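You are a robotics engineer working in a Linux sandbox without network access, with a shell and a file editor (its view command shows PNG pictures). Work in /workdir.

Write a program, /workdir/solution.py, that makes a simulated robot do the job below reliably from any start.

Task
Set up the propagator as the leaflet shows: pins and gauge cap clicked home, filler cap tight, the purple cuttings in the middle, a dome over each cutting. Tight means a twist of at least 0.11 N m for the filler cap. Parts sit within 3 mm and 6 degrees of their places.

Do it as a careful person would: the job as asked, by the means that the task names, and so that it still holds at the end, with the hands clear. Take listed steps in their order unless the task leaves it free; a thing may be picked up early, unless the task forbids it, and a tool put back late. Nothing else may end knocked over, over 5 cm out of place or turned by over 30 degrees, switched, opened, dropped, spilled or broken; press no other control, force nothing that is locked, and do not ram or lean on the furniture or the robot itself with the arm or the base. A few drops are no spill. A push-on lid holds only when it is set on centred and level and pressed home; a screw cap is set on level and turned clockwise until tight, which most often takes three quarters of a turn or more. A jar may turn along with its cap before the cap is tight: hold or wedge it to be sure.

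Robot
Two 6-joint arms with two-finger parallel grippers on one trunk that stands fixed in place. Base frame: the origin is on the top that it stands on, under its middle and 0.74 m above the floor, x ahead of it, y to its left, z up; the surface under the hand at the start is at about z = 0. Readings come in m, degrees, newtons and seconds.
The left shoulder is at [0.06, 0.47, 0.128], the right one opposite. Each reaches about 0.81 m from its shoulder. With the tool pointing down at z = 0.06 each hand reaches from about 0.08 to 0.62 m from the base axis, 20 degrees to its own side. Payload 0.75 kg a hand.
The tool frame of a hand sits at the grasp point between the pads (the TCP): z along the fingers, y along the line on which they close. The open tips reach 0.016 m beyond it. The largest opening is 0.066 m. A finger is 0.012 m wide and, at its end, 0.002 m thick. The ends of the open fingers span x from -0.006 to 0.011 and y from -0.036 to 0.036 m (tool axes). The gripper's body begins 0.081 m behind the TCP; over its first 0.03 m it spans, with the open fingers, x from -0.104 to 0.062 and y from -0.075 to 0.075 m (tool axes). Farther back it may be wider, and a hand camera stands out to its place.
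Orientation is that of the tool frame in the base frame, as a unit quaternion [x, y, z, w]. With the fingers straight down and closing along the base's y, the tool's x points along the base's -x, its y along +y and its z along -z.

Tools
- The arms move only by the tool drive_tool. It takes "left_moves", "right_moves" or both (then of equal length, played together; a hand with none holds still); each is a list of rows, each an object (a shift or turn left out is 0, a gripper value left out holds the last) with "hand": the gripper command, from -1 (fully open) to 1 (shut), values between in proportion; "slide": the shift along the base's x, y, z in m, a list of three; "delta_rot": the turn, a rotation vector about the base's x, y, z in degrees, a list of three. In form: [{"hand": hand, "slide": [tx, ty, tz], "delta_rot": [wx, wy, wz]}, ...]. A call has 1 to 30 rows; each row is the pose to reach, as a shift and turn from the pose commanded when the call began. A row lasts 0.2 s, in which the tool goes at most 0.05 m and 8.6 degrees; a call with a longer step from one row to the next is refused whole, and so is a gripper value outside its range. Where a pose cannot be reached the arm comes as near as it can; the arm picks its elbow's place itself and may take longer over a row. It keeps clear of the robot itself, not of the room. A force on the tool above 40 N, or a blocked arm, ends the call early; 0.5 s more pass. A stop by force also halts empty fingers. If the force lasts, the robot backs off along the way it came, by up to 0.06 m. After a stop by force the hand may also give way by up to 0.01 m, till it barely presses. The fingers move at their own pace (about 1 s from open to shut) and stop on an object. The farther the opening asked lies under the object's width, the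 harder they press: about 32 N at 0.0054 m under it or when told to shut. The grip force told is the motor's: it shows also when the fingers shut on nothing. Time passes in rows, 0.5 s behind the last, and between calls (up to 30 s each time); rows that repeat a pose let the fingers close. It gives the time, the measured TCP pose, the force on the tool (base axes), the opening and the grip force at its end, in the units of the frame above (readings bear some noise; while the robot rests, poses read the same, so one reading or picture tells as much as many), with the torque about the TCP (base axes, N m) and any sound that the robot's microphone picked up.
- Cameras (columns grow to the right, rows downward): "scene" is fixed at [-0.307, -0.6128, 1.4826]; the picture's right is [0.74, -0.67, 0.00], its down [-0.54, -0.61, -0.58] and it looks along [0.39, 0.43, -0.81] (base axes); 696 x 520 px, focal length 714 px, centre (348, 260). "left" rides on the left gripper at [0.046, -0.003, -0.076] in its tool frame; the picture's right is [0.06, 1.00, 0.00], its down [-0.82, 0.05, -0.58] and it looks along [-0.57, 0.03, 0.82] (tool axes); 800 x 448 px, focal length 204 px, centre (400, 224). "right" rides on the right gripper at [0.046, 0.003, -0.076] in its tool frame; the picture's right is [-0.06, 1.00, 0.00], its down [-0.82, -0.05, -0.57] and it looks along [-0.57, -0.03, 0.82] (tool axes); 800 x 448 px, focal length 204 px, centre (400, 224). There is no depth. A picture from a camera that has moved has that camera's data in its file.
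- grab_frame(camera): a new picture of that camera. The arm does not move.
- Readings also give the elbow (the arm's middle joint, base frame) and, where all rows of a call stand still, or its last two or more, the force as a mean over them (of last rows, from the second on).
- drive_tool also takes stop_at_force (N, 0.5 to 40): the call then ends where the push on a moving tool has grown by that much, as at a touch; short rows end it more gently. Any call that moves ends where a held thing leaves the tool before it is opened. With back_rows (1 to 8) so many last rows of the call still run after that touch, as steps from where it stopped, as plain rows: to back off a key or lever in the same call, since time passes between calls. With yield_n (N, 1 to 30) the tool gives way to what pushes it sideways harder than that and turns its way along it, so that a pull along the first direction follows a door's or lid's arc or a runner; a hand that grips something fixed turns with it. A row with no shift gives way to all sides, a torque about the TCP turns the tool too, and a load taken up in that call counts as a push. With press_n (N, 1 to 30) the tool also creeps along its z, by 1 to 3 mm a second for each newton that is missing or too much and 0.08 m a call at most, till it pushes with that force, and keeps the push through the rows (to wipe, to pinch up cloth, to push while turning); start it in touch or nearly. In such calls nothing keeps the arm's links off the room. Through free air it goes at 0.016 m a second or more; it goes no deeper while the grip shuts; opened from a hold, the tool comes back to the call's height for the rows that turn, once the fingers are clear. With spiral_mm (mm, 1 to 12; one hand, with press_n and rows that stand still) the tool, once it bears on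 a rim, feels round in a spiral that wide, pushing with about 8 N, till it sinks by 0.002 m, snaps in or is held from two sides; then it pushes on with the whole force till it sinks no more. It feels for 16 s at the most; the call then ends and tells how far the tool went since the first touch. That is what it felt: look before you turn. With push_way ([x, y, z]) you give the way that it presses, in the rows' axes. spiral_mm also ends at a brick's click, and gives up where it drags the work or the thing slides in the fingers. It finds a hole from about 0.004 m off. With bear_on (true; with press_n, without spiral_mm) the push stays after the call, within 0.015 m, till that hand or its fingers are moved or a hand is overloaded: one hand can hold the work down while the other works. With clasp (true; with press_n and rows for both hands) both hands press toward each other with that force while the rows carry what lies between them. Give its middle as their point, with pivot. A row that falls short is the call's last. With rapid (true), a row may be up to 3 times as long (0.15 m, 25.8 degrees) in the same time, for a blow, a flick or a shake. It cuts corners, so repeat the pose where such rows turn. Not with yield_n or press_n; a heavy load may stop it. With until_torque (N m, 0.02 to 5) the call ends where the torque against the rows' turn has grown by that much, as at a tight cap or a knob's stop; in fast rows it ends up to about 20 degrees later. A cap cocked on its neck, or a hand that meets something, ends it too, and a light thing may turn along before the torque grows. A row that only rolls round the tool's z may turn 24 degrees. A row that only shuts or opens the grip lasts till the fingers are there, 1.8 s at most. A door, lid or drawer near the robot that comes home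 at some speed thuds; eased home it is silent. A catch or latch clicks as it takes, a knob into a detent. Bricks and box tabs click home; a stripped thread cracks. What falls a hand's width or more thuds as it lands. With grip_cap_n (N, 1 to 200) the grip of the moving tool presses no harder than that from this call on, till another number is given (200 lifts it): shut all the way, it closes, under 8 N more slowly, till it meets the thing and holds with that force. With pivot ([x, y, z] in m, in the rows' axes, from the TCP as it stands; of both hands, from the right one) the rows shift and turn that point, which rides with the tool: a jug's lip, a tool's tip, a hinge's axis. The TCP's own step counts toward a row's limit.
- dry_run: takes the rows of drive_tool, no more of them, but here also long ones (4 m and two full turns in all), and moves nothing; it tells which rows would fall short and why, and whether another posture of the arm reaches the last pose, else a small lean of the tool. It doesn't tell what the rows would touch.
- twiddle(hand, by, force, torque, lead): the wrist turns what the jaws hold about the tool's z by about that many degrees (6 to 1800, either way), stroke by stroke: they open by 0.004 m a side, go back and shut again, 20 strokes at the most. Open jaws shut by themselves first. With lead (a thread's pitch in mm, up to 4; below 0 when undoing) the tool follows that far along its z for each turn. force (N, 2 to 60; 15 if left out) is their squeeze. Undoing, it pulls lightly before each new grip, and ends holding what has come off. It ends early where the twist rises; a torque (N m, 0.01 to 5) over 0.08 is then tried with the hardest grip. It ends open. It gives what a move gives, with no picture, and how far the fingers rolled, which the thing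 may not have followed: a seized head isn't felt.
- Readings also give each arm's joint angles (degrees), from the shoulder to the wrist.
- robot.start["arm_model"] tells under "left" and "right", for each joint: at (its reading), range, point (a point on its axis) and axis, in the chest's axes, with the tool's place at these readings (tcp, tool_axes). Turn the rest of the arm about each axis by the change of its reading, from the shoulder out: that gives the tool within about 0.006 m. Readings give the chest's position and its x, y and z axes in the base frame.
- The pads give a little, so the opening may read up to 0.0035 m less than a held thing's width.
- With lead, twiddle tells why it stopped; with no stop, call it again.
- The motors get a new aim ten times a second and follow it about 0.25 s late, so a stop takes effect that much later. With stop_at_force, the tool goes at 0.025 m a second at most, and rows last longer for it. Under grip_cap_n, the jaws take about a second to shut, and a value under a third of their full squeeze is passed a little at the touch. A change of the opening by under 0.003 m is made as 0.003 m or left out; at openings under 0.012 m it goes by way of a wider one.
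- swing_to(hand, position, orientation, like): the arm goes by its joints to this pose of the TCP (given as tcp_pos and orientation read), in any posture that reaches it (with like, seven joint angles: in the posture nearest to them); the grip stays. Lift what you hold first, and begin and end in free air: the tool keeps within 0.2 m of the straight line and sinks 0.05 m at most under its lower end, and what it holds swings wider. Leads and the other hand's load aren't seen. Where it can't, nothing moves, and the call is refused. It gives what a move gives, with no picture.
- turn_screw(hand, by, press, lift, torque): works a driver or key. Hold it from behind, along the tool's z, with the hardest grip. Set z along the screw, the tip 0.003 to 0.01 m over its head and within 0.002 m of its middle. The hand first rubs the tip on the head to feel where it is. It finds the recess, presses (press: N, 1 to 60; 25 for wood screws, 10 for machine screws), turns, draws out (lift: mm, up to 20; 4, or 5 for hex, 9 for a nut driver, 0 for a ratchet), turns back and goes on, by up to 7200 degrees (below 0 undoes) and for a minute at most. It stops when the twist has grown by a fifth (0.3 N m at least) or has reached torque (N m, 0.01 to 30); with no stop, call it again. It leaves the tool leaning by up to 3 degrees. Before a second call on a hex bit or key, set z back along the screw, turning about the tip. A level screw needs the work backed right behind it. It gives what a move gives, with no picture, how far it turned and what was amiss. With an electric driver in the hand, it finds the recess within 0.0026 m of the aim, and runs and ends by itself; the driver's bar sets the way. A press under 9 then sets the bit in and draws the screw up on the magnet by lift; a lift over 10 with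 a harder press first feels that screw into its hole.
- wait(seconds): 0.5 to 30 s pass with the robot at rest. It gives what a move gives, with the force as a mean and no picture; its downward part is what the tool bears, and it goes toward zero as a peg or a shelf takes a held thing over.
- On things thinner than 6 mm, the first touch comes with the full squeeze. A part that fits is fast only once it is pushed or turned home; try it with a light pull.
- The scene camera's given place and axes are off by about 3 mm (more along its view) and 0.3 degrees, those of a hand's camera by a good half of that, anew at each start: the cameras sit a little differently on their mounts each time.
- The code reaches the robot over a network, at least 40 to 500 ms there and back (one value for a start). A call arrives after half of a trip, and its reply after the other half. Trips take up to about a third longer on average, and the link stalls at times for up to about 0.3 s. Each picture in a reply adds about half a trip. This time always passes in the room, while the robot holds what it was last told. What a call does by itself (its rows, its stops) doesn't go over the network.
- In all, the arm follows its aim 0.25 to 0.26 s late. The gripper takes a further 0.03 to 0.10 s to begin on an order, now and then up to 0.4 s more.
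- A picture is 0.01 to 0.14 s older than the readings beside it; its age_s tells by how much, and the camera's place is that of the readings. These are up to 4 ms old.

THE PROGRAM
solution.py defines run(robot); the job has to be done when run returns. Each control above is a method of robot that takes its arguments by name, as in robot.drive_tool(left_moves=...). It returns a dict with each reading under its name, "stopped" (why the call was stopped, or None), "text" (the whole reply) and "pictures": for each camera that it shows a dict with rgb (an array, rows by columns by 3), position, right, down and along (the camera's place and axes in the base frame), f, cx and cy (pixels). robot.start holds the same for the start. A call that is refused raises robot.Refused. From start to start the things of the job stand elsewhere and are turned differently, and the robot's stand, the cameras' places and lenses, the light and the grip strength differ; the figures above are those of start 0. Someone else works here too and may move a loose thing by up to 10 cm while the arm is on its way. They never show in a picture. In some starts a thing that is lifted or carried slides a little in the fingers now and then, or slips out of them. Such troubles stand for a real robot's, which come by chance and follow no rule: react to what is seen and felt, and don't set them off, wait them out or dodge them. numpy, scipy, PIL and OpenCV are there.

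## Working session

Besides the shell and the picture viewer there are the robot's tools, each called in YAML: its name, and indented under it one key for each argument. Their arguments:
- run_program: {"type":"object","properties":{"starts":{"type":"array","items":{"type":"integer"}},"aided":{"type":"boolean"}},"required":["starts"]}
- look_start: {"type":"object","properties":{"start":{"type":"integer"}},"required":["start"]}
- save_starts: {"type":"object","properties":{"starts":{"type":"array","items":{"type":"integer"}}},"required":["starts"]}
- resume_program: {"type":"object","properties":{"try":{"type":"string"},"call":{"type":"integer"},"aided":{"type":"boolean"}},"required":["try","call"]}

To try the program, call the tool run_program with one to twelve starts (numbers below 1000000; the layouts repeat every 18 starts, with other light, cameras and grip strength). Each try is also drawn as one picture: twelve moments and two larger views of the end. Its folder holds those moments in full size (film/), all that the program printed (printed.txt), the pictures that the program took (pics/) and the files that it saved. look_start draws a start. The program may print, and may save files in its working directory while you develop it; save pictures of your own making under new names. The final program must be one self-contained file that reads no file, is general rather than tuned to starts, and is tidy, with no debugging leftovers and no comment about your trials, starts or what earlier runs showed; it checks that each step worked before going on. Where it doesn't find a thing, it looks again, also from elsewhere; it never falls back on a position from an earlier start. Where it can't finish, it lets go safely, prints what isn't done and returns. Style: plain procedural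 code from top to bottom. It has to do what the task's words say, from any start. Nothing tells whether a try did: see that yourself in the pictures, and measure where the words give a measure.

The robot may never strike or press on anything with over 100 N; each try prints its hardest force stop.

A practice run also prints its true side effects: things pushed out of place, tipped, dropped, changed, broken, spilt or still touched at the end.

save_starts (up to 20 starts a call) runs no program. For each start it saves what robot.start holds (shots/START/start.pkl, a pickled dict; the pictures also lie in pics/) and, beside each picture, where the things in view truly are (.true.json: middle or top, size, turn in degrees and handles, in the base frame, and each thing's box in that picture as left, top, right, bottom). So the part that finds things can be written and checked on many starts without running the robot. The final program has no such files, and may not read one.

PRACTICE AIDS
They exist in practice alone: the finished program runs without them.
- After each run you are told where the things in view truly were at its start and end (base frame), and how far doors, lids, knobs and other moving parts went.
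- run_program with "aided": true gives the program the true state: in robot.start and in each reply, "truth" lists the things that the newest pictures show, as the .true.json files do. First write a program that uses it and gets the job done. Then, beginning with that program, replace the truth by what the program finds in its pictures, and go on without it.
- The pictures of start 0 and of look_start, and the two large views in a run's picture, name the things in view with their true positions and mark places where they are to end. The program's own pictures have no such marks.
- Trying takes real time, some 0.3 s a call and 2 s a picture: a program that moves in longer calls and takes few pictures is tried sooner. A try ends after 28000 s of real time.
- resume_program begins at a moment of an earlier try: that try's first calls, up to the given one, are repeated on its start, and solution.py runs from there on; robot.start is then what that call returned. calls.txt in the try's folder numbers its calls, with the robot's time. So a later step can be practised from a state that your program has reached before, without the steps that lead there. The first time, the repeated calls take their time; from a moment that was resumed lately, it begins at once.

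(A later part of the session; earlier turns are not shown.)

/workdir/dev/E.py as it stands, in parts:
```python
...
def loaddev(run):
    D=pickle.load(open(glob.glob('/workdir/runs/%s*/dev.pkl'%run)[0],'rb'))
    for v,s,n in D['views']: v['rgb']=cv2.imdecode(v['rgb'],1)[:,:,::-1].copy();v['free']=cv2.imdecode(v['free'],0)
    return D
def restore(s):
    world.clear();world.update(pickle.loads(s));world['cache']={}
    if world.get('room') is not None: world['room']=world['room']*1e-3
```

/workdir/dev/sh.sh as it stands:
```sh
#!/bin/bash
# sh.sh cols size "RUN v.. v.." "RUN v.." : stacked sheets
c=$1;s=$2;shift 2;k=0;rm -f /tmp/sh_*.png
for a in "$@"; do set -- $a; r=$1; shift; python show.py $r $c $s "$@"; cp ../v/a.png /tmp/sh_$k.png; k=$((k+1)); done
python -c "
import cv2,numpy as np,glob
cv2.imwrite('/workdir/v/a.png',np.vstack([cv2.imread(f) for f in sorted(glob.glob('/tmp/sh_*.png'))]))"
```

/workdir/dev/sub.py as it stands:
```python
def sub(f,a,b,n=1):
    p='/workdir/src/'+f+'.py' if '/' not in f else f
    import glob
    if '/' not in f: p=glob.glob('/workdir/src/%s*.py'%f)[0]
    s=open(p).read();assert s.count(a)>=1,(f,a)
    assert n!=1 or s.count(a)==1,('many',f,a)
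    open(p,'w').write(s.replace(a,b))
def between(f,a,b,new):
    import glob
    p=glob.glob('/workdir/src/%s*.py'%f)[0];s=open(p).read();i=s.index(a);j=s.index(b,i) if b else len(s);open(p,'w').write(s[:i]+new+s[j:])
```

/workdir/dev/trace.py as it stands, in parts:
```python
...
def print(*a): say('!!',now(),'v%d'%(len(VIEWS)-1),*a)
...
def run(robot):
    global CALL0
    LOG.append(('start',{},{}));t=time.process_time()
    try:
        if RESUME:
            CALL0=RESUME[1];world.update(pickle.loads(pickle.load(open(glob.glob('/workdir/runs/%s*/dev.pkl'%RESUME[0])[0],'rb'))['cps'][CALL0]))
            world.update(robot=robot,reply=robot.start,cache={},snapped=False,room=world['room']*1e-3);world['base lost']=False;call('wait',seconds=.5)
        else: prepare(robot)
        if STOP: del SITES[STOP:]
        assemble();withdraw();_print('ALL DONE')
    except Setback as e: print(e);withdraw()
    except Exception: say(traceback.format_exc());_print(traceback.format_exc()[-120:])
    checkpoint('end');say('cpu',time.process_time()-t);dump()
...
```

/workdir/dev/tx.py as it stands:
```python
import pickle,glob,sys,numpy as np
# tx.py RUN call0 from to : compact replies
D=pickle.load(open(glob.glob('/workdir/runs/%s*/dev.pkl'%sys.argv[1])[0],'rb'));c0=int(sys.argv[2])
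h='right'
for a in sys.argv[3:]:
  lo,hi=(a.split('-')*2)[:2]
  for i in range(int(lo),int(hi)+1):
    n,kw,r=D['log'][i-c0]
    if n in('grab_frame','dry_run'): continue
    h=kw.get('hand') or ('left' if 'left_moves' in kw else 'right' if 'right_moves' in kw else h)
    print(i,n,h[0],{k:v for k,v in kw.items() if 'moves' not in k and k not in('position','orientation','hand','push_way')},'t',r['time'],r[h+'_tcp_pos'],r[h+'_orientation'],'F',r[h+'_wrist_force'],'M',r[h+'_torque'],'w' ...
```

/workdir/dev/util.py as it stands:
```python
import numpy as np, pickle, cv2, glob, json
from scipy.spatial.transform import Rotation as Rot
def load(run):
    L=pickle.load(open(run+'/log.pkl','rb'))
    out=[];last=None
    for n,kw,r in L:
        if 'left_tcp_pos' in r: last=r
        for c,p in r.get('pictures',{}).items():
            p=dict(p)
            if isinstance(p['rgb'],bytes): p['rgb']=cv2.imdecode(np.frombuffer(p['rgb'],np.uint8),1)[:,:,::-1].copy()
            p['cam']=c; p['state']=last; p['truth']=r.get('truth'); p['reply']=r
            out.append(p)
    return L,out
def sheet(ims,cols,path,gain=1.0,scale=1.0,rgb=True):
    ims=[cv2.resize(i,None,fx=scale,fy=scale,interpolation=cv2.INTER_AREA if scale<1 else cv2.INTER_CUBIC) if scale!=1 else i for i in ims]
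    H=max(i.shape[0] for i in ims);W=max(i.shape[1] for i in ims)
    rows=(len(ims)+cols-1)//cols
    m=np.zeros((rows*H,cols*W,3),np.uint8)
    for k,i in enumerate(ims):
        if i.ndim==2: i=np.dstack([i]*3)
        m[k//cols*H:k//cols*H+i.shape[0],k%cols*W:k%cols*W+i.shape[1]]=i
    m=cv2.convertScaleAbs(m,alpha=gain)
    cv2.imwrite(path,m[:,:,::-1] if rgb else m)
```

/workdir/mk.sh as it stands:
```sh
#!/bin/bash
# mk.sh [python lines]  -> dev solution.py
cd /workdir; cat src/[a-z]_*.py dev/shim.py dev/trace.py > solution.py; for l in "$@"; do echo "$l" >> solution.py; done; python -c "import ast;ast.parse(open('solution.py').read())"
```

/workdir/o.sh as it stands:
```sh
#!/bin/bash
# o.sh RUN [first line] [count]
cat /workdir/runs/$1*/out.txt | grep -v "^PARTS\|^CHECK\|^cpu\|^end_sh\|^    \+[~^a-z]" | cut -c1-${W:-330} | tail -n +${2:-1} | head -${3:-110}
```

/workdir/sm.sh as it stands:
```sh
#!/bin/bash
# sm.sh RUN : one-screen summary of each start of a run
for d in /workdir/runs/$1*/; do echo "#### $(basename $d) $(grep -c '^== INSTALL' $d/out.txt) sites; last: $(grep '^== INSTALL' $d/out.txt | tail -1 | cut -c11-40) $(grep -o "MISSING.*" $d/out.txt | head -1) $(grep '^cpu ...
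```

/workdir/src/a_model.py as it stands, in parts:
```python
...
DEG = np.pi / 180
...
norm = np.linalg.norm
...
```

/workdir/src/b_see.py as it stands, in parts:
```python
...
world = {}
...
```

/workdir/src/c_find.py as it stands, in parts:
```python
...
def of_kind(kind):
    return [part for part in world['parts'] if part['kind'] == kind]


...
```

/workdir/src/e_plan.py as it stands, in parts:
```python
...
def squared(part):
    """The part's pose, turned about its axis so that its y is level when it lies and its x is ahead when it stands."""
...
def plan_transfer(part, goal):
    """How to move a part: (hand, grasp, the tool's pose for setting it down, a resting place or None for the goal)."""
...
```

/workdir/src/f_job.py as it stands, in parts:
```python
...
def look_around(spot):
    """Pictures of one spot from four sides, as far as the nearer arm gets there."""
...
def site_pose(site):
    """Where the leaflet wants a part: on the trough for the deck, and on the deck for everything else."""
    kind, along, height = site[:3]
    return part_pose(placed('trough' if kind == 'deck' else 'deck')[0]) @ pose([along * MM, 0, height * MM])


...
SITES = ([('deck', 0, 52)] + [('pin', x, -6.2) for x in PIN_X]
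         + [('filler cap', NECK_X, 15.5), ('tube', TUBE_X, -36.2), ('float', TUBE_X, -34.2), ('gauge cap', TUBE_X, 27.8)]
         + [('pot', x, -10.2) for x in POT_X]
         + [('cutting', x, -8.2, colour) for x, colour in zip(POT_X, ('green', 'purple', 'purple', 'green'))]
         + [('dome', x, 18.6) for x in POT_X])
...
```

```bash
cd /workdir/dev; export OPENBLAS_NUM_THREADS=1; python - <<'E'
from sub import *
sub('/workdir/dev/trace.py',"world['base lost']=False;call","world['base lost']=False;world.setdefault('tried',[]);call")
E
cat > t28.py <<'E'
from E import *
D=loaddev('027_start8');cps=sorted(D['cps']);restore(D['cps'][cps[3]])
world['open view']={v[0]['hand']:v[0] for v in D['views'][:28]};world['tried']=[]
world['reply']=D['log'][cps[3]-1][2] if 'left_tcp_pos' in D['log'][cps[3]-1][2] else D['log'][cps[3]-2][2]
pictures_from=lambda hand,tools:[(hand,np.round(t[:2,3]*1e3),round(np.arctan2(-t[0,1],t[1,1])/DEG)) for t in tools]
for s in ((.182,.447,.05),(.116,.355,.01),(.026,.318,.05),(.5,0,.02),(.07,-.05,.03),(.56,-.2,.02)):
    t=time.time();print(s,look_around(np.array(s)),round(time.time()-t,2))
can_go=lambda h,t:not (abs(t[2,2])>.99 and norm(t[:2,3]-[.116,.355])<.02)
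make_way_for=lambda h:0
def toolstr(T): return 'yaw%d tilt%d'%(np.arctan2(-T[0,1],T[1,1])/DEG,np.arccos(-T[2,2])/DEG)
p=of_kind('filler cap')[0];t=time.time();r=plan_transfer(p,site_pose(SITES[3]));print(r[0],toolstr(squared(p)@r[1]),toolstr(r[2]),r[3] if r[3] is None else r[3][:3,3],time.time()-t)
for run in ('027_start2','027_start4','027_start5'):
    D=loaddev(run);cps=sorted(D['cps']);restore(D['cps'][cps[-1]]);world['tried']=[];world['reply']=[l[2] for l in D['log'] if 'left_tcp_pos' in l[2]][-1]
    p=of_kind('float')[0];t=time.time();r=plan_transfer(p,site_pose(SITES[5]));print(r[0],toolstr(squared(p)@r[1]),toolstr(r[2]),r[3] if r[3] is None else r[3][:3,3],time.time()-t)
    restore(D['cps'][cps[-2]]);world['tried']=[]
    p=of_kind('float')[0];t=time.time();r=plan_transfer(p,site_pose(SITES[5]));print(r[0],toolstr(squared(p)@r[1]),toolstr(r[2]),r[3] if r[3] is None else r[3][:3,3],time.time()-t)
E
python t28.py
```

```text
Traceback (most recent call last):
  File "/workdir/src/d_move.py", line 22, in call
    reply = getattr(world['robot'], name)(**arguments)
                    ~~~~~^^^^^^^^^
KeyError: 'robot'

During handling of the above exception, another exception occurred:

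Traceback (most recent call last):
  File "/workdir/dev/t28.py", line 7, in <module>
    t=time.time();print(s,look_around(np.array(s)),round(time.time()-t,2))
                          ~~~~~~~~~~~^^^^^^^^^^^^^
  File "/workdir/src/f_job.py", line 53, in look_around
    return pictures_from(hand, [stations[k][2] for k in sorted(chosen, key=lambda k: stations[k][1])])
  File "/workdir/src/f_job.py", line 19, in pictures_from
    make_way_for(hand)
    ~~~~~~~~~~~~^^^^^^
  File "/workdir/src/e_plan.py", line 121, in make_way_for
    travel(other, PARKING[other])
    ~~~~~~^^^^^^^^^^^^^^^^^^^^^^^
  File "/workdir/src/e_plan.py", line 111, in travel
    follow(hand, legs)
    ~~~~~~^^^^^^^^^^^^
  File "/workdir/src/d_move.py", line 115, in follow
    drive(hand, aims[1:] + aims[-1:])
    ~~~~~^^^^^^^^^^^^^^^^^^^^^^^^^^^^
  File "/workdir/src/d_move.py", line 80, in drive
    reply = call('drive_tool', **rows_for(hand, aims[first:first + 30]))
  File "/workdir/src/d_move.py", line 23, in call
    except world['robot'].Refused as refusal:
           ~~~~~^^^^^^^^^
KeyError: 'robot'
```

```bash
cd /workdir/dev; export OPENBLAS_NUM_THREADS=1; sed -i 's/^from E import \*/from E import *\nimport E/; s/^pictures_from=/E.pictures_from=/; s/^can_go=/E.can_go=/; s/^make_way_for=/E.make_way_for=/' t28.py; python t28.py
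```

```text
(0.182, 0.447, 0.05) [('left', array([232., 360.]), 30), ('left', array([182., 347.]), -30), ('left', array([232., 534.]), -30), ('left', array([269., 397.]), -120)] 0.07
(0.116, 0.355, 0.01) [('left', array([166., 268.]), 30), ('left', array([-23., 275.]), -90), ('left', array([159., 330.]), -60), ('left', array([203., 305.]), -120)] 0.07
(0.026, 0.318, 0.05) [('left', array([-61., 268.]), -60), ('left', array([-24., 318.]), -120), ('left', array([113., 268.]), -120), ('left', array([-24., 231.]), 150)] 0.08
(0.5, 0, 0.02) [('left', array([361.,  80.]), 60), ('left', array([420., 139.]), 180)] 0.02
(0.07, -0.05, 0.03) [('right', array([170., -50.]), 150), ('right', array([ 120., -137.]), 30), ('right', array([209.,  30.]), -60), ('right', array([ -10., -189.]), -60)] 0.05
(0.56, -0.2, 0.02) [('right', array([ 535., -243.]), 180), ('right', array([ 560., -300.]), 90), ('right', array([ 460., -200.]), 30), ('right', array([ 473., -150.]), -120)] 0.05
left yaw-59 tilt14 yaw-75 tilt14 [ 0.17  0.03 -0.  ] 0.5337493419647217
right yaw60 tilt0 yaw120 tilt0 [0.07 0.12 0.  ] 0.3889462947845459
right yaw90 tilt29 yaw77 tilt29 None 0.14745855331420898Traceback (most recent call last):
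  File "/workdir/dev/t28.py", line 15, in <module>
    p=of_kind('float')[0];t=time.time();r=plan_transfer(p,site_pose(SITES[5]));print(r[0],toolstr(squared(p)@r[1]),toolstr(r[2]),r[3] if r[3] is None else r[3][:3,3],time.time()-t)
                                          ~~~~~~~~~~~~~^^^^^^^^^^^^^^^^^^^^^^^
  File "/workdir/src/e_plan.py", line 223, in plan_transfer
    raise Setback(f'there is no clear grasp on the {kind}')
E.Setback: there is no clear grasp on the float
```

```bash
cd /workdir; ./mk.sh
```

```text
(no output)
```

run_program:
  starts: [20,21,22,23,24,26]

```text
start 20: the program ran to its end; ended at 1619 s after 1066 calls; force stops 0; side effects: none; picture: runs/028_start20/film.png
truly, at the start (base frame, m): propagator trough middle [0.295, 0.138, 0.03], turned -89.0 degrees; propagator deck middle [0.193, 0.123, 0.013], turned -88.0 degrees; wick pot middle [0.081, 0.196, 0.02], turned -66.0 degrees; green cutting middle [0.249, 0.382, 0.055], turned 90.0 degrees; plant dome middle [0.4, 0.253, 0.046], turned 109.0 degrees; wick pot middle [0.38, -0.1, 0.02], turned 103.0 degrees; purple cutting middle [0.233, 0.495, 0.05], turned 146.0 degrees; plant dome middle [0.377, 0.181, 0.046], turned 90.0 degrees; wick pot middle [0.487, -0.242, 0.02], turned 117.0 degrees; purple cutting middle [0.315, 0.383, 0.055], turned -110.0 degrees; plant dome middle [0.443, 0.167, 0.046], turned -8.0 degrees; wick pot middle [0.416, 0.001, 0.02], turned -47.0 degrees; green cutting middle [0.451, 0.437, 0.05], turned -125.0 degrees; plant dome middle [0.397, 0.076, 0.046], turned -3.0 degrees; gauge tube middle [0.369, -0.268, 0.036], turned -88.0 degrees; gauge float middle [0.353, -0.182, 0.048], turned 90.0 degrees
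truly, at the end (base frame, m): propagator trough middle [0.295, 0.138, 0.03], turned -89.0 degrees; propagator deck middle [0.295, 0.138, 0.065], turned -89.0 degrees; wick pot middle [0.293, 0.225, 0.062], turned -34.0 degrees; green cutting middle [0.293, 0.224, 0.096], turned 48.0 degrees; plant dome middle [0.294, 0.166, 0.117], turned 81.0 degrees; wick pot middle [0.295, 0.109, 0.062], turned 76.0 degrees; purple cutting middle [0.296, 0.109, 0.096], turned 178.0 degrees; plant dome middle [0.293, 0.225, 0.117], turned 92.0 degrees; wick pot middle [0.298, 0.051, 0.062], turned -13.0 degrees; purple cutting middle [0.294, 0.166, 0.096], turned -169.0 degrees; plant dome middle [0.298, 0.051, 0.117], turned -21.0 degrees; wick pot middle [0.294, 0.167, 0.062], turned 150.0 degrees; green cutting middle [0.297, 0.05, 0.096], turned 147.0 degrees; plant dome middle [0.296, 0.109, 0.117], turned -16.0 degrees; gauge tube middle [0.298, 0.004, 0.052], turned -69.0 degrees; gauge float middle [0.298, 0.003, 0.063], turned 77.0 degrees
ALL DONE

start 21: the program ran to its end; ended at 1785 s after 1204 calls; force stops 0; side effects: none; picture: runs/028_start21/film.png
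truly, at the start (base frame, m): propagator trough middle [0.329, 0.196, 0.03], turned -87.0 degrees; propagator deck middle [0.207, 0.195, 0.013], turned -92.0 degrees; wick pot middle [0.431, 0.107, 0.02], turned -37.0 degrees; green cutting middle [0.321, 0.443, 0.055], turned 87.0 degrees; plant dome middle [0.418, 0.329, 0.046], turned -70.0 degrees; wick pot middle [0.164, -0.04, 0.02], turned -133.0 degrees; purple cutting middle [0.183, 0.446, 0.05], turned 136.0 degrees; plant dome middle [0.447, 0.213, 0.046], turned -177.0 degrees; wick pot middle [0.457, -0.203, 0.02], turned 40.0 degrees; purple cutting middle [0.387, 0.44, 0.055], turned -113.0 degrees; plant dome middle [0.527, -0.117, 0.046], turned -99.0 degrees; wick pot middle [0.332, -0.051, 0.02], turned -32.0 degrees; green cutting middle [0.453, 0.437, 0.055], turned -33.0 degrees; plant dome middle [0.476, -0.018, 0.046], turned -96.0 degrees; gauge tube middle [0.379, -0.202, 0.036], turned 8.0 degrees; gauge float middle [0.403, -0.132, 0.048], turned 90.0 degrees
truly, at the end (base frame, m): propagator trough middle [0.329, 0.196, 0.03], turned -87.0 degrees; propagator deck middle [0.329, 0.195, 0.065], turned -87.0 degrees; wick pot middle [0.325, 0.282, 0.062], turned -64.0 degrees; green cutting middle [0.325, 0.281, 0.096], turned 30.0 degrees; plant dome middle [0.325, 0.282, 0.117], turned -97.0 degrees; wick pot middle [0.33, 0.166, 0.062], turned -100.0 degrees; purple cutting middle [0.33, 0.166, 0.096], turned 108.0 degrees; plant dome middle [0.328, 0.225, 0.117], turned 171.0 degrees; wick pot middle [0.333, 0.109, 0.062], turned -162.0 degrees; purple cutting middle [0.328, 0.223, 0.096], turned 174.0 degrees; plant dome middle [0.333, 0.109, 0.117], turned -112.0 degrees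; wick pot middle [0.328, 0.224, 0.062], turned -14.0 degrees; green cutting middle [0.333, 0.108, 0.096], turned -76.0 degrees; plant dome middle [0.33, 0.167, 0.117], turned -94.0 degrees; gauge tube middle [0.335, 0.061, 0.052], turned 100.0 degrees; gauge float middle [0.335, 0.061, 0.063], turned 77.0 degrees
ALL DONE

start 22: the program ran to its end; ended at 1800 s after 1174 calls; force stops 0; side effects: none; picture: runs/028_start22/film.png
truly, at the start (base frame, m): propagator trough middle [0.347, 0.113, 0.03], turned -90.0 degrees; propagator deck middle [0.247, 0.132, 0.013], turned -93.0 degrees; wick pot middle [0.157, -0.111, 0.02], turned -46.0 degrees; green cutting middle [0.269, 0.418, 0.055], turned 87.0 degrees; plant dome middle [0.494, 0.287, 0.046], turned 95.0 degrees; wick pot middle [0.258, -0.103, 0.02], turned -73.0 degrees; purple cutting middle [0.203, 0.422, 0.055], turned 167.0 degrees; plant dome middle [0.493, 0.161, 0.046], turned 97.0 degrees; wick pot middle [0.507, -0.239, 0.02], turned 162.0 degrees; purple cutting middle [0.335, 0.415, 0.055], turned -113.0 degrees; plant dome middle [0.484, 0.094, 0.046], turned -5.0 degrees; wick pot middle [0.447, -0.086, 0.02], turned -165.0 degrees; green cutting middle [0.401, 0.412, 0.055], turned -33.0 degrees; plant dome middle [0.427, 0.015, 0.046], turned 102.0 degrees; gauge tube middle [0.512, -0.002, 0.036], turned 83.0 degrees; gauge float middle [0.415, -0.177, 0.048], turned 88.0 degrees
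truly, at the end (base frame, m): propagator trough middle [0.347, 0.113, 0.03], turned -90.0 degrees; propagator deck middle [0.347, 0.113, 0.065], turned -90.0 degrees; wick pot middle [0.347, 0.083, 0.062], turned -31.0 degrees; green cutting middle [0.349, 0.026, 0.096], turned -168.0 degrees; plant dome middle [0.349, 0.026, 0.117], turned 95.0 degrees; wick pot middle [0.348, 0.141, 0.062], turned -104.0 degrees; purple cutting middle [0.348, 0.083, 0.096], turned 107.0 degrees; plant dome middle [0.347, 0.199, 0.117], turned 83.0 degrees; wick pot middle [0.349, 0.025, 0.062], turned -3.0 degrees; purple cutting middle [0.348, 0.14, 0.096], turned -173.0 degrees; plant dome middle [0.348, 0.141, 0.117], turned -4.0 degrees; wick pot middle [0.348, 0.199, 0.062], turned -120.0 degrees; green cutting middle [0.348, 0.198, 0.096], turned -78.0 degrees; plant dome middle [0.348, 0.082, 0.117], turned 117.0 degrees; gauge tube middle [0.349, -0.021, 0.052], turned 74.0 degrees; gauge float middle [0.349, -0.022, 0.063], turned 163.0 degrees
ALL DONE

start 23: the program ran to its end; ended at 2488 s after 1714 calls; force stops 0; side effects: none; picture: runs/028_start23/film.png
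truly, at the start (base frame, m): propagator trough middle [0.349, 0.14, 0.03], turned -93.0 degrees; propagator deck middle [0.232, 0.157, 0.013], turned 89.0 degrees; wick pot middle [0.336, -0.094, 0.02], turned -57.0 degrees; green cutting middle [0.31, 0.378, 0.055], turned 90.0 degrees; plant dome middle [0.482, 0.231, 0.046], turned 97.0 degrees; wick pot middle [0.481, -0.079, 0.02], turned -87.0 degrees; purple cutting middle [0.244, 0.378, 0.055], turned 170.0 degrees; plant dome middle [0.506, 0.464, 0.046], turned -35.0 degrees; wick pot middle [0.391, -0.261, 0.02], turned 160.0 degrees; purple cutting middle [0.376, 0.378, 0.055], turned -110.0 degrees; plant dome middle [0.471, 0.09, 0.046], turned -53.0 degrees; wick pot middle [0.474, -0.225, 0.02], turned -76.0 degrees; green cutting middle [0.442, 0.378, 0.055], turned -30.0 degrees; plant dome middle [0.464, 0.003, 0.046], turned 88.0 degrees; gauge tube middle [0.068, -0.049, 0.036], turned -168.0 degrees; gauge float middle [0.34, -0.184, 0.048], turned 88.0 degrees
truly, at the end (base frame, m): propagator trough middle [0.349, 0.14, 0.03], turned -93.0 degrees; propagator deck middle [0.349, 0.14, 0.065], turned -93.0 degrees; green cutting middle [0.354, 0.226, 0.096], turned 40.0 degrees; plant dome middle [0.353, 0.227, 0.117], turned 94.0 degrees; purple cutting middle [0.347, 0.109, 0.096], turned 167.0 degrees; plant dome middle [0.344, 0.054, 0.117], turned -156.0 degrees; wick pot middle [0.345, 0.054, 0.062], turned 38.0 degrees; purple cutting middle [0.349, 0.169, 0.096], turned -175.0 degrees; plant dome middle [0.349, 0.168, 0.117], turned -55.0 degrees; wick pot middle [0.348, 0.11, 0.062], turned -94.0 degrees; green cutting middle [0.345, 0.054, 0.096], turned -106.0 degrees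; plant dome middle [0.348, 0.111, 0.117], turned 54.0 degrees; gauge tube middle [0.342, 0.006, 0.052], turned -125.0 degrees; gauge float middle [0.342, 0.005, 0.063], turned 142.0 degrees; deck pin middle [0.341, -0.026, 0.065], turned -155.0 degrees; gauge cap middle [0.342, 0.006, 0.106], turned 166.0 degrees
ALL DONE

start 24: the program ran to its end; ended at 1795 s after 1296 calls; force stops 0; side effects: none; picture: runs/028_start24/film.png
truly, at the start (base frame, m): propagator trough middle [0.345, 0.189, 0.03], turned -86.0 degrees; propagator deck middle [0.161, 0.152, 0.013], turned -90.0 degrees; wick pot middle [0.57, -0.125, 0.02], turned -38.0 degrees; green cutting middle [0.359, 0.417, 0.055], turned 93.0 degrees; plant dome middle [0.479, 0.3, 0.046], turned -7.0 degrees; wick pot middle [0.246, 0.01, 0.02], turned 162.0 degrees; purple cutting middle [0.293, 0.414, 0.055], turned 173.0 degrees; plant dome middle [0.459, 0.225, 0.046], turned -140.0 degrees; wick pot middle [0.414, -0.048, 0.02], turned 17.0 degrees; purple cutting middle [0.425, 0.421, 0.055], turned -107.0 degrees; plant dome middle [0.454, 0.146, 0.046], turned 90.0 degrees; wick pot middle [0.486, -0.038, 0.02], turned 175.0 degrees; green cutting middle [0.491, 0.425, 0.055], turned -27.0 degrees; plant dome middle [0.438, 0.053, 0.046], turned 5.0 degrees; gauge tube middle [0.44, -0.218, 0.036], turned 164.0 degrees; gauge float middle [0.381, -0.135, 0.048], turned 97.0 degrees
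truly, at the end (base frame, m): propagator trough middle [0.345, 0.189, 0.03], turned -87.0 degrees; propagator deck middle [0.345, 0.189, 0.065], turned -87.0 degrees; wick pot middle [0.352, 0.102, 0.062], turned -14.0 degrees; green cutting middle [0.342, 0.275, 0.096], turned 38.0 degrees; plant dome middle [0.352, 0.101, 0.117], turned 11.0 degrees; purple cutting middle [0.344, 0.217, 0.096], turned 132.0 degrees; plant dome middle [0.341, 0.275, 0.117], turned -152.0 degrees; wick pot middle [0.344, 0.217, 0.062], turned 5.0 degrees; purple cutting middle [0.347, 0.161, 0.096], turned -179.0 degrees; plant dome middle [0.345, 0.217, 0.117], turned 94.0 degrees; wick pot middle [0.347, 0.161, 0.062], turned 117.0 degrees; green cutting middle [0.352, 0.101, 0.096], turned -144.0 degrees; plant dome middle [0.347, 0.161, 0.117], turned 23.0 degrees; gauge tube middle [0.353, 0.055, 0.052], turned -178.0 degrees; gauge float middle [0.353, 0.055, 0.063], turned 79.0 degrees; deck pin middle [0.335, 0.354, 0.066], turned -109.0 degrees
ALL DONE

start 26: the program ran to its end; ended at 2832 s after 1697 calls; force stops 0; side effects: none; picture: runs/028_start26/film.png
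truly, at the start (base frame, m): propagator trough middle [0.29, 0.099, 0.03], turned -85.0 degrees; propagator deck middle [0.188, 0.138, 0.013], turned -90.0 degrees; wick pot middle [0.082, 0.069, 0.02], turned 39.0 degrees; green cutting middle [0.254, 0.36, 0.055], turned 90.0 degrees; plant dome middle [0.473, 0.396, 0.046], turned 85.0 degrees; wick pot middle [0.063, -0.203, 0.02], turned 32.0 degrees; purple cutting middle [0.026, 0.318, 0.05], turned 174.0 degrees; plant dome middle [0.402, 0.262, 0.046], turned -27.0 degrees; wick pot middle [0.135, -0.105, 0.02], turned -23.0 degrees; purple cutting middle [0.262, 0.444, 0.015], turned 95.0 degrees; plant dome middle [0.426, 0.154, 0.046], turned -55.0 degrees; wick pot middle [0.43, -0.044, 0.02], turned -176.0 degrees; green cutting middle [0.386, 0.361, 0.055], turned -30.0 degrees; plant dome middle [0.433, 0.067, 0.046], turned 14.0 degrees; gauge tube middle [0.486, -0.12, 0.036], turned -8.0 degrees; gauge float middle [0.341, -0.179, 0.048], turned 102.0 degrees
truly, at the end (base frame, m): propagator trough middle [0.291, 0.098, 0.03], turned -85.0 degrees; propagator deck middle [0.291, 0.098, 0.065], turned -85.0 degrees; wick pot middle [0.283, 0.185, 0.062], turned 76.0 degrees; green cutting middle [0.284, 0.185, 0.096], turned 50.0 degrees; plant dome middle [0.297, 0.012, 0.117], turned -15.0 degrees; wick pot middle [0.298, 0.012, 0.062], turned -144.0 degrees; purple cutting middle [0.294, 0.069, 0.096], turned -155.0 degrees; plant dome middle [0.283, 0.185, 0.117], turned -51.0 degrees; wick pot middle [0.293, 0.069, 0.062], turned -16.0 degrees; purple cutting middle [0.289, 0.126, 0.096], turned -147.0 degrees; plant dome middle [0.293, 0.069, 0.117], turned 52.0 degrees; wick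 pot middle [0.288, 0.127, 0.062], turned 155.0 degrees; green cutting middle [0.298, 0.012, 0.096], turned -97.0 degrees; plant dome middle [0.289, 0.127, 0.117], turned 36.0 degrees; gauge tube middle [0.303, -0.034, 0.052], turned 27.0 degrees; deck pin middle [0.276, 0.264, 0.065], turned -100.0 degrees
ALL DONE
```

```bash
cd /workdir; ./sm.sh 028 12
```

```text
#### 028_start20 19 sites; last:  ('dome', 87, 18.6) MISSING [] cpu 119.78
  BLOCKED 161 [1.6, -2.3, 1.2]
  BLOCKED 174 [1.7, -3.4, 0.2]
  BLOCKED 186 [-0.9, 2.6, -1.9]
  BLOCKED 270 [-0.2, -3.5, -1.6]
  BLOCKED 287 [-0.7, -7.3, -1.7]
#### 028_start21 19 sites; last:  ('dome', 87, 18.6) MISSING [] cpu 125.5
   [248 drive_tool] right hand out of reach, approached as far as the arm can: row 13 (row 13: the arm would meet the robot's body
!! 249 v56 the right arm did not get through; trying again
  BLOCKED 337 [0.8, -1.7, -1.8]
  BLOCKED 349 [1.1, 5.4, 0.1]
  BLOCKED 364 [-0.2, -2.4, -1.1]
!! 1098 v204 the dome is not where it was; trying again
#### 028_start22 19 sites; last:  ('dome', 87, 18.6) MISSING [] cpu 118.38
  BLOCKED 152 [0.4, -0.6, -1.6]
  BLOCKED 228 [-0.3, -10.3, -2.8]
!! 239 v52 the pin is not where it was; trying again
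  BLOCKED 312 [-4.9, 5.6, -3.8]
#### 028_start23 19 sites; last:  ('dome', 87, 18.6) MISSING [] cpu 206.94
  BLOCKED 239 [2.6, 9.6, -2.2]
!! 959 v173 the dome does not sit right; trying again
!! 1035 v190 the dome is not where it was; trying again
!! 1057 v194 the dome is not where it was; trying again
!! 1092 v202 the trough has moved; trying again
!! 1137 v212 the dome is not where it was; trying again
!! 1172 v220 the trough has moved; trying again
!! 1216 v230 the dome is not where it was; trying again
!! 1252 v238 the trough has moved; trying again
  BLOCKED 1385 [-2.6, 3.5, -3.6]
  BLOCKED 1398 [6.2, -6.5, 6.8]
!! 1420 v274 the trough has moved; trying again
#### 028_start24 19 sites; last:  ('dome', 87, 18.6) MISSING [] cpu 137.32
  BLOCKED 265 [-0.2, -3.3, -2.1]
  BLOCKED 281 [2.8, 11.0, 0.3]
  BLOCKED 497 [3.7, 8.3, 2.1]
  BLOCKED 516 [-1.0, -2.9, -3.1]
  BLOCKED 529 [0.4, 0.2, -2.0]
  BLOCKED 542 [4.3, 6.2, 1.3]
  BLOCKED 554 [0.9, 2.4, -1.7]
  BLOCKED 574 [-5.6, -8.7, -5.1]
!! 575 v103 the float does not go in; trying again
  LEG 575 right [20.   20.   -3.32]
  BLOCKED 583 [-0.3, 1.0, -1.1]
  LEG 615 right [-4.64 20.   20.  ]
#### 028_start26 19 sites; last:  ('dome', 87, 18.6) MISSING [] cpu 206.95
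!! 222 v48 the pin is not where it was; trying again
  BLOCKED 302 [1.2, -2.2, -0.6]
!! 805 v142 the cutting has slipped; trying again
  LEG 805 left [ 20.    20.   -31.07]
   [806 drive_tool] left hand out of reach, approached as far as the arm can: row 13 (row 13: the arm would meet the robot's body;
   [807 swing_to] the left forearm leant on something, up to 6 N
!! 1006 v184 the dome is not in the fingers; trying again
   [1007 drive_tool] stopped in row 15 (left hand): the held thing left the tool; the commanded pose is now the measured one
!! 1084 v200 the dome is not in the fingers; trying again
!! 1131 v209 the trough has moved; trying again
!! 1191 v222 the trough has moved; trying again
!! 1273 v238 the dome is not in the fingers; trying again
```

```bash
cd /workdir; cp solution.py runs/good_028.py; cp -r src src_028; W=200 ./o.sh 028_start26 1 900 | awk '/INSTALL \(.cutting/{p=1} p' | grep -v "dry_run\|lined\|lower" | head -120
```

```text
== INSTALL ('cutting', -87, -8.2, 'green')
PLAN 742 v130 cutting@[254 361  53] left take yaw-15 tilt0 put yaw-54 tilt0 
  shut 25.0 4.1
  MISFIT 781 v137 cutting [0.13 0.02 0.01] [0.   0.98]
== INSTALL ('cutting', -29, -8.2, 'purple')
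PLAN 783 v138 cutting@[263 445  15] ax[1.   0.09 0.01] left take yaw5 tilt39 put yaw50 tilt49 
  v139 see cutting [0.59, 0.46, 0.47]  [-0.1 -0.  -0.1] [-0.  -0.1 -0.1]
  shut 25.0 3.8
  v142 leaves 0.9 [  1 -11]
!! 805 v142 the cutting has slipped; trying again
  LEG 805 left [ 20.    20.   -31.07]
   [806 drive_tool] left hand out of reach, approached as far as the arm can: row 13 (row 13: the arm would meet the robot's body; short by 0.017 m and 0.0 degrees) | the left forearm leant on somethi
   [807 swing_to] the left forearm leant on something, up to 6 N
SEARCH 809 v143 cutting {}
  after search ['cutting@[284 186  93]', 'cutting@[386 363  53]', 'cutting@[ 27 319  50]', 'cutting@[93 84 51]'] []
PLAN 824 v147 cutting@[93 84 51] left take yaw-89 tilt0 put yaw-69 tilt0 
  shut 24.5 5.4
  MISFIT 861 v154 cutting [0.03 0.03 0.01] [0.97 0.  ]
== INSTALL ('cutting', 29, -8.2, 'purple')
PLAN 863 v155 cutting@[ 27 319  50] left take yaw-105 tilt0 put yaw-69 tilt0 
  shut 24.5 4.5
  MISFIT 900 v162 cutting [0.19 0.02 0.  ] [0.93 0.  ]
== INSTALL ('cutting', 87, -8.2, 'green')
PLAN 902 v163 cutting@[386 363  53] left take yaw-15 tilt0 put yaw-84 tilt0 
  shut 25.0 4.4
  MISFIT 943 v171 cutting [0.16 0.09 0.02] [0.   0.94]
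== INSTALL ('dome', -87, 18.6)
PLAN 945 v172 dome@[402 264  46] left take yaw-29 tilt0 put yaw-54 tilt0 
  shut 12.5 16.0
  v175 held dome [0.49, 0.49, 0.51, 0.5]  [ 0.6 -0.   0.3] [0.  0.4 0. ]
  v176 held dome [0.53, 0.53, 0.55, 0.53]  [ 0.1 -0.1  0.1] [ 0.1  0.1 -0. ]
  MISFIT 987 v180 dome [0.77 0.58 0.43] 
== INSTALL ('dome', -29, 18.6)
PLAN 989 v181 dome@[428 156  46] left take yaw-44 tilt0 put yaw-54 tilt0 
  v181 see dome [0.57, 0.56, 0.58]  [-0.4 -0.   0. ] [ 0. -0. -0.]
  v182 see dome [0.54, 0.52, 0.52]  [-0.7  0.3 -0. ] [-0. -0. -0.]
  shut 12.7 12.1
  v184 held dome [0.33, 0.33, 0.49, 0.46] FAIL [0. 0. 0.] [0. 0. 0.]
!! 1006 v184 the dome is not in the fingers; trying again
   [1007 drive_tool] stopped in row 15 (left hand): the held thing left the tool; the commanded pose is now the measured one
SEARCH 1010 v185 dome {}
  after search ['dome@[473 398  46]', 'dome@[284 187 116]', 'dome@[434  69  46]', 'dome@[407 236  23] ax[-0.25  0.97 -0.  ]'] []
PLAN 1025 v189 dome@[434  69  46] left take yaw-44 tilt14 put yaw-24 tilt14 
  v189 see dome [0.56, 0.55, 0.5]  [-0.6  0.1 -0. ] [ 0. -0. -0.]
  v190 see dome [0.53, 0.49, 0.53]  [ 0.2 -0.4 -0. ] [ 0.  0. -0.]
  shut 13.0 15.1
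  v191 held dome [0.55, 0.56, 0.6, 0.6]  [-0.5 -0.3 -2.1] [ 0.2 -0.9 -0.1]
  v193 held dome [0.59, 0.57, 0.59, 0.58]  [-0.1 -0.3  0. ] [ 0.2 -0.  -0. ]
  MISFIT 1062 v196 dome [0.78 0.65 0.92] 
== INSTALL ('dome', 29, 18.6)
PLAN 1064 v197 dome@[407 236  23] ax[-0.25  0.97 -0.  ] left take yaw-75 tilt40 put yaw-144 tilt49 
  v197 see dome [0.72, 0.73, 0.75]  [ 0.4 -1.6 -0. ] [ 0.1 -0.  -0.1]
  v198 see dome [0.58, 0.72, 0.72]  [-1.6 -1.4 -0.1] [-0.1 -0.   0.3]
  shut 12.5 15.9
  v199 held dome [0.61, 0.79]  [-1.2 -0.8 -1.4] [ 0.3 -1.1  0.4]
  v200 held dome [0.32, 0.47, 0.47, 0.34] FAIL [0. 0. 0.] [0. 0. 0.]
!! 1084 v200 the dome is not in the fingers; trying again
  v201 held dome [0.17, 0.14, 0.09, 0.17] FAIL [0. 0. 0.] [0. 0. 0.]
SEARCH 1094 v202 dome {}
  after search ['dome@[473 397  46]', 'dome@[285 187 116]', 'dome@[290 129 117]', 'dome@[404 235  21] ax[-0.26  0.97 -0.01]'] []
PLAN 1109 v206 dome@[404 235  21] ax[-0.26  0.97 -0.01] left take yaw105 tilt48 put yaw-24 tilt41 
  shut 12.3 13.2
  v208 held dome [0.45, 0.47, 0.53, 0.54]  [0.2 0.2 1.1] [-0.1  0.7  0.1]
  v209 see deck [-1, -1, -1, -1] FAIL [0. 0. 0.] [0. 0. 0.]
!! 1131 v209 the trough has moved; trying again
  v210 held dome [0.54, 0.53, 0.49, 0.5]  [-0.4 -0.  -0. ] [ 0.  -0.2 -0. ]
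  v212 see deck [0.5, 0.67, 0.55, 0.56]  [ 7.  -0.1  0. ] [ 0.   0.  -1.1]
SEARCH 1155 v215 dome {}
  after search ['dome@[473 397  46]', 'dome@[288 186 116]', 'dome@[293 128 116]', 'dome@[406 236  21] ax[-0.24  0.97 -0.01]'] []
PLAN 1170 v219 dome@[406 236  21] ax[-0.24  0.97 -0.01] left take yaw-76 tilt40 put yaw35 tilt50 
  v219 see dome [0.66, 0.72, 0.75]  [ 0.6 -1.6  0.1] [ 0.  -0.  -0.2]
  shut 12.5 12.9
  v221 held dome [0.56, 0.57, 0.59, 0.45]  [-0.9 -1.5 -0.4] [ 0.5 -0.2  0.6]
  v222 held dome [0.42, 0.42, 0.39, 0.42]  [ 0.2  0.1 -0.4] [-0.  -0.1 -0. ]
  v222 see deck [-1, -1, -1, -1] FAIL [0. 0. 0.] [0. 0. 0.]
!! 1191 v222 the trough has moved; trying again
  v227 see deck [0.26, 0.56, 0.56, 0.54]  [-5.4 -0.6  0. ] [-0.  -0.  -0.3]
SEARCH 1214 v228 dome {}
  after search ['dome@[473 397  46]', 'dome@[281 186 116]', 'dome@[286 128 116]', 'dome@[406 234  21] ax[-0.24  0.97 -0.01]'] []
PLAN 1229 v232 dome@[406 234  21] ax[-0.24  0.97 -0.01] left take yaw-75 tilt0 put yaw-120 tilt0 via [ 0.067 -0.128  0.024]
  shut 12.3 12.5
  v234 held dome [0.76, 0.78]  [-1.7 -0.5  0.7] [0.  0.2 0.3]
PLAN 1257 v236 dome@[ 90 -88  24] ax[0.5  0.87 0.  ] right take yaw59 tilt40 put yaw94 tilt49 
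  shut 12.3 13.8
  v238 held dome [-1, -1, -1, -1] FAIL [0. 0. 0.] [0. 0. 0.]
!! 1273 v238 the dome is not in the fingers; trying again
SEARCH 1284 v240 dome {}
   [1286 drive_tool] right hand out of reach, approached as far as the arm can: row 14 (row 14: the arm would meet the robot's body; short by 0.011 m and 8.0 degrees)
  after search ['dome@[473 397  46]', 'dome@[281 186 116]', 'dome@[286 128 116]', 'dome@[ 91 -87  22] ax[ 0.51  0.86 -0.  ]'] []
PLAN 1300 v244 dome@[ 91 -87  22] ax[ 0.51  0.86 -0.  ] right take yaw-120 tilt40 put yaw-70 tilt49 
  shut 12.5 16.4
  v246 held dome [0.68, 0.77]  [-0.8  1.9 -1. ] [-0.7 -0.8 -0.8]
  v247 held dome [0.29, 0.32, 0.34, 0.28] FAIL [0. 0. 0.] [0. 0. 0.]
!! 1321 v247 the dome is not in the fingers; trying again
  v248 held dome [0.29, 0.34, 0.63, 0.6]  [-0.6 -1.6  6.4] [0.6 2.7 0.7]
SEARCH 1332 v249 dome {}
   [1334 drive_tool] right hand out of reach, approached as far as the arm can: row 5 (row 5: the arm would meet the robot's body; short by 0.015 m and 2.0 degrees)
  after search ['dome@[473 397  46]', 'dome@[281 186 116]', 'dome@[286 128 116]', 'dome@[ 84 -80  23] ax[ 0.55  0.84 -0.  ]'] []
PLAN 1348 v253 dome@[ 84 -80  23] ax[ 0.55  0.84 -0.  ] right take yaw56 tilt40 put yaw34 tilt49 
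  shut 12.5 12.7
  v255 held dome [-1, -1, -1, -1] FAIL [0. 0. 0.] [0. 0. 0.]
!! 1366 v255 the dome is not in the fingers; trying again
SEARCH 1375 v257 dome {}
  after search ['dome@[473 397  46]', 'dome@[281 186 116]', 'dome@[286 128 116]', 'dome@[ 84 -79  23] ax[ 0.55  0.83 -0.  ]'] []
PLAN 1391 v261 dome@[ 84 -79  23] ax[ 0.55  0.83 -0.  ] left take yaw-123 tilt48 put yaw-175 tilt41 
  v261 see dome [0.46, 0.69, 0.77]  [-3.  -4.3  0.2] [-0.4  0.2  0.2]
  shut 12.5 11.6
  v264 held dome [0.37, 0.37, 0.45, 0.41] FAIL [0. 0. 0.] [0. 0. 0.]
!! 1413 v264 the dome is not in the fingers; trying again
SEARCH 1423 v266 dome {}
  after search ['dome@[473 397  46]', 'dome@[281 186 116]', 'dome@[286 128 116]', 'dome@[ 81 -83  23] ax[0.55 0.83 0.  ]'] []
PLAN 1441 v270 dome@[ 81 -83  23] ax[0.55 0.83 0.  ] left take yaw-123 tilt47 put yaw64 tilt42 
  v270 see dome [0.46, 0.73, 0.79]  [-2.9 -3.8  0.1] [-0.2  0.1 -0.1]
  shut 12.5 13.6
  v273 held dome [0.39, 0.3, 0.4, 0.35]  [ 0.3  0.2 -0.1] [-0.2 -0.1 -0.1]
  v273 see deck [0.84, 0.85, 0.82, 0.85]  [ 2.  -0.1  0. ] [ 0. -0. -0.]
  v274 held dome [0.53, 0.53, 0.36, 0.4]  [-0.   0.  -0.2] [-0.  -0.2 -0. ]
  v275 held dome [0.62, 0.62, 0.89, 0.72]  [ 5.5 -0.7  7.6] [0.3 5.8 0.3]
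  BLOCKED 1480 [-0.8, -0.1, -2.0]
  BLOCKED 1493 [3.7, -3.5, 1.7]
```

```bash
cd /workdir/dev; export OPENBLAS_NUM_THREADS=1; G=1.1 ./sh.sh 4 400 "028_start26 182:dome:130:20 183:dome:130:20 184:dome:130:20 200:dome:200:20" "028_start26 139:cutting:130 140:cutting:130 141:cutting:130 142:cutting:130" "028_start26 209:dome:220 238:dome:220 247:dome:220 264:dome:220"; python tx.py 028_start26 0 1001-1009 803-808
```

```text
1001 drive_tool l {} t 1577.0 [0.4265, 0.1537, 0.125] [0.382, 0.924, -0.014, -0.004] F [0.9, -0.8, -7.0] M [-0.26, -0.17, 0.0] w 0.0127 []
1002 wait l {'seconds': 0.5} t 1578.2 [0.4266, 0.1533, 0.126] [0.382, 0.924, -0.015, -0.003] F [0.8, -0.3, -6.4] M [-0.25, -0.18, -0.01] w 0.0127 []
1004 drive_tool l {} t 1582.8 [0.2897, 0.1241, 0.2548] [0.468, 0.884, -0.016, -0.009] F [10.3, -11.1, 6.9] M [0.21, 0.23, -0.03] w 0.0125 []
1005 wait l {'seconds': 0.5} t 1584.1 [0.289, 0.1241, 0.255] [0.468, 0.884, -0.016, -0.009] F [8.3, -10.9, 5.3] M [0.14, 0.23, -0.05] w 0.0125 []
1007 drive_tool l {} t 1589.0 [0.4287, 0.1536, 0.1311] [0.387, 0.922, -0.013, -0.006] F [-1.0, 1.9, -0.4] M [0.04, 0.07, -0.02] w 0.0 [('stopped', 'stopped in row 15 (left hand): the held thing left the tool; the commanded pose is now the measured one'), ('stopped in row 15 (left hand)', 'the held thing left the tool; the commanded pose is now the measured one')]
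1008 swing_to l {} t 1589.9 [0.4284, 0.1539, 0.1316] [0.387, 0.922, -0.012, -0.007] F [-1.1, 1.7, -2.1] M [-0.01, 0.06, 0.03] w 0.0 []
1009 drive_tool l {'grip_cap_n': 200} t 1591.5 [0.429, 0.1534, 0.132] [0.387, 0.922, -0.013, -0.006] F [-4.6, 3.8, -3.4] M [-0.19, -0.19, -0.02] w 0.008 []
803 drive_tool l {} t 1283.7 [0.2866, 0.1289, 0.1461] [-0.381, 0.829, 0.185, 0.366] F [-0.2, -2.1, 3.5] M [0.28, -0.07, 0.11] w 0.025 []
804 wait l {'seconds': 0.5} t 1284.9 [0.2865, 0.1289, 0.1458] [-0.381, 0.829, 0.185, 0.366] F [-0.2, -0.9, 4.0] M [0.26, -0.12, 0.08] w 0.025 []
806 drive_tool l {} t 1288.7 [0.0883, 0.0845, 0.1107] [-0.382, 0.826, 0.189, 0.369] F [1.2, -1.4, 5.9] M [0.25, -0.08, 0.11] w 0.025 []
807 swing_to l {} t 1289.6 [0.0884, 0.0848, 0.1108] [-0.382, 0.826, 0.189, 0.369] F [1.2, 3.4, -2.4] M [-0.2, 0.21, -0.11] w 0.025 []
808 drive_tool l {'grip_cap_n': 200} t 1291.1 [0.0884, 0.0848, 0.1112] [-0.382, 0.826, 0.189, 0.369] F [1.2, 3.4, -2.0] M [-0.29, 0.17, -0.1] w 0.033 []
```

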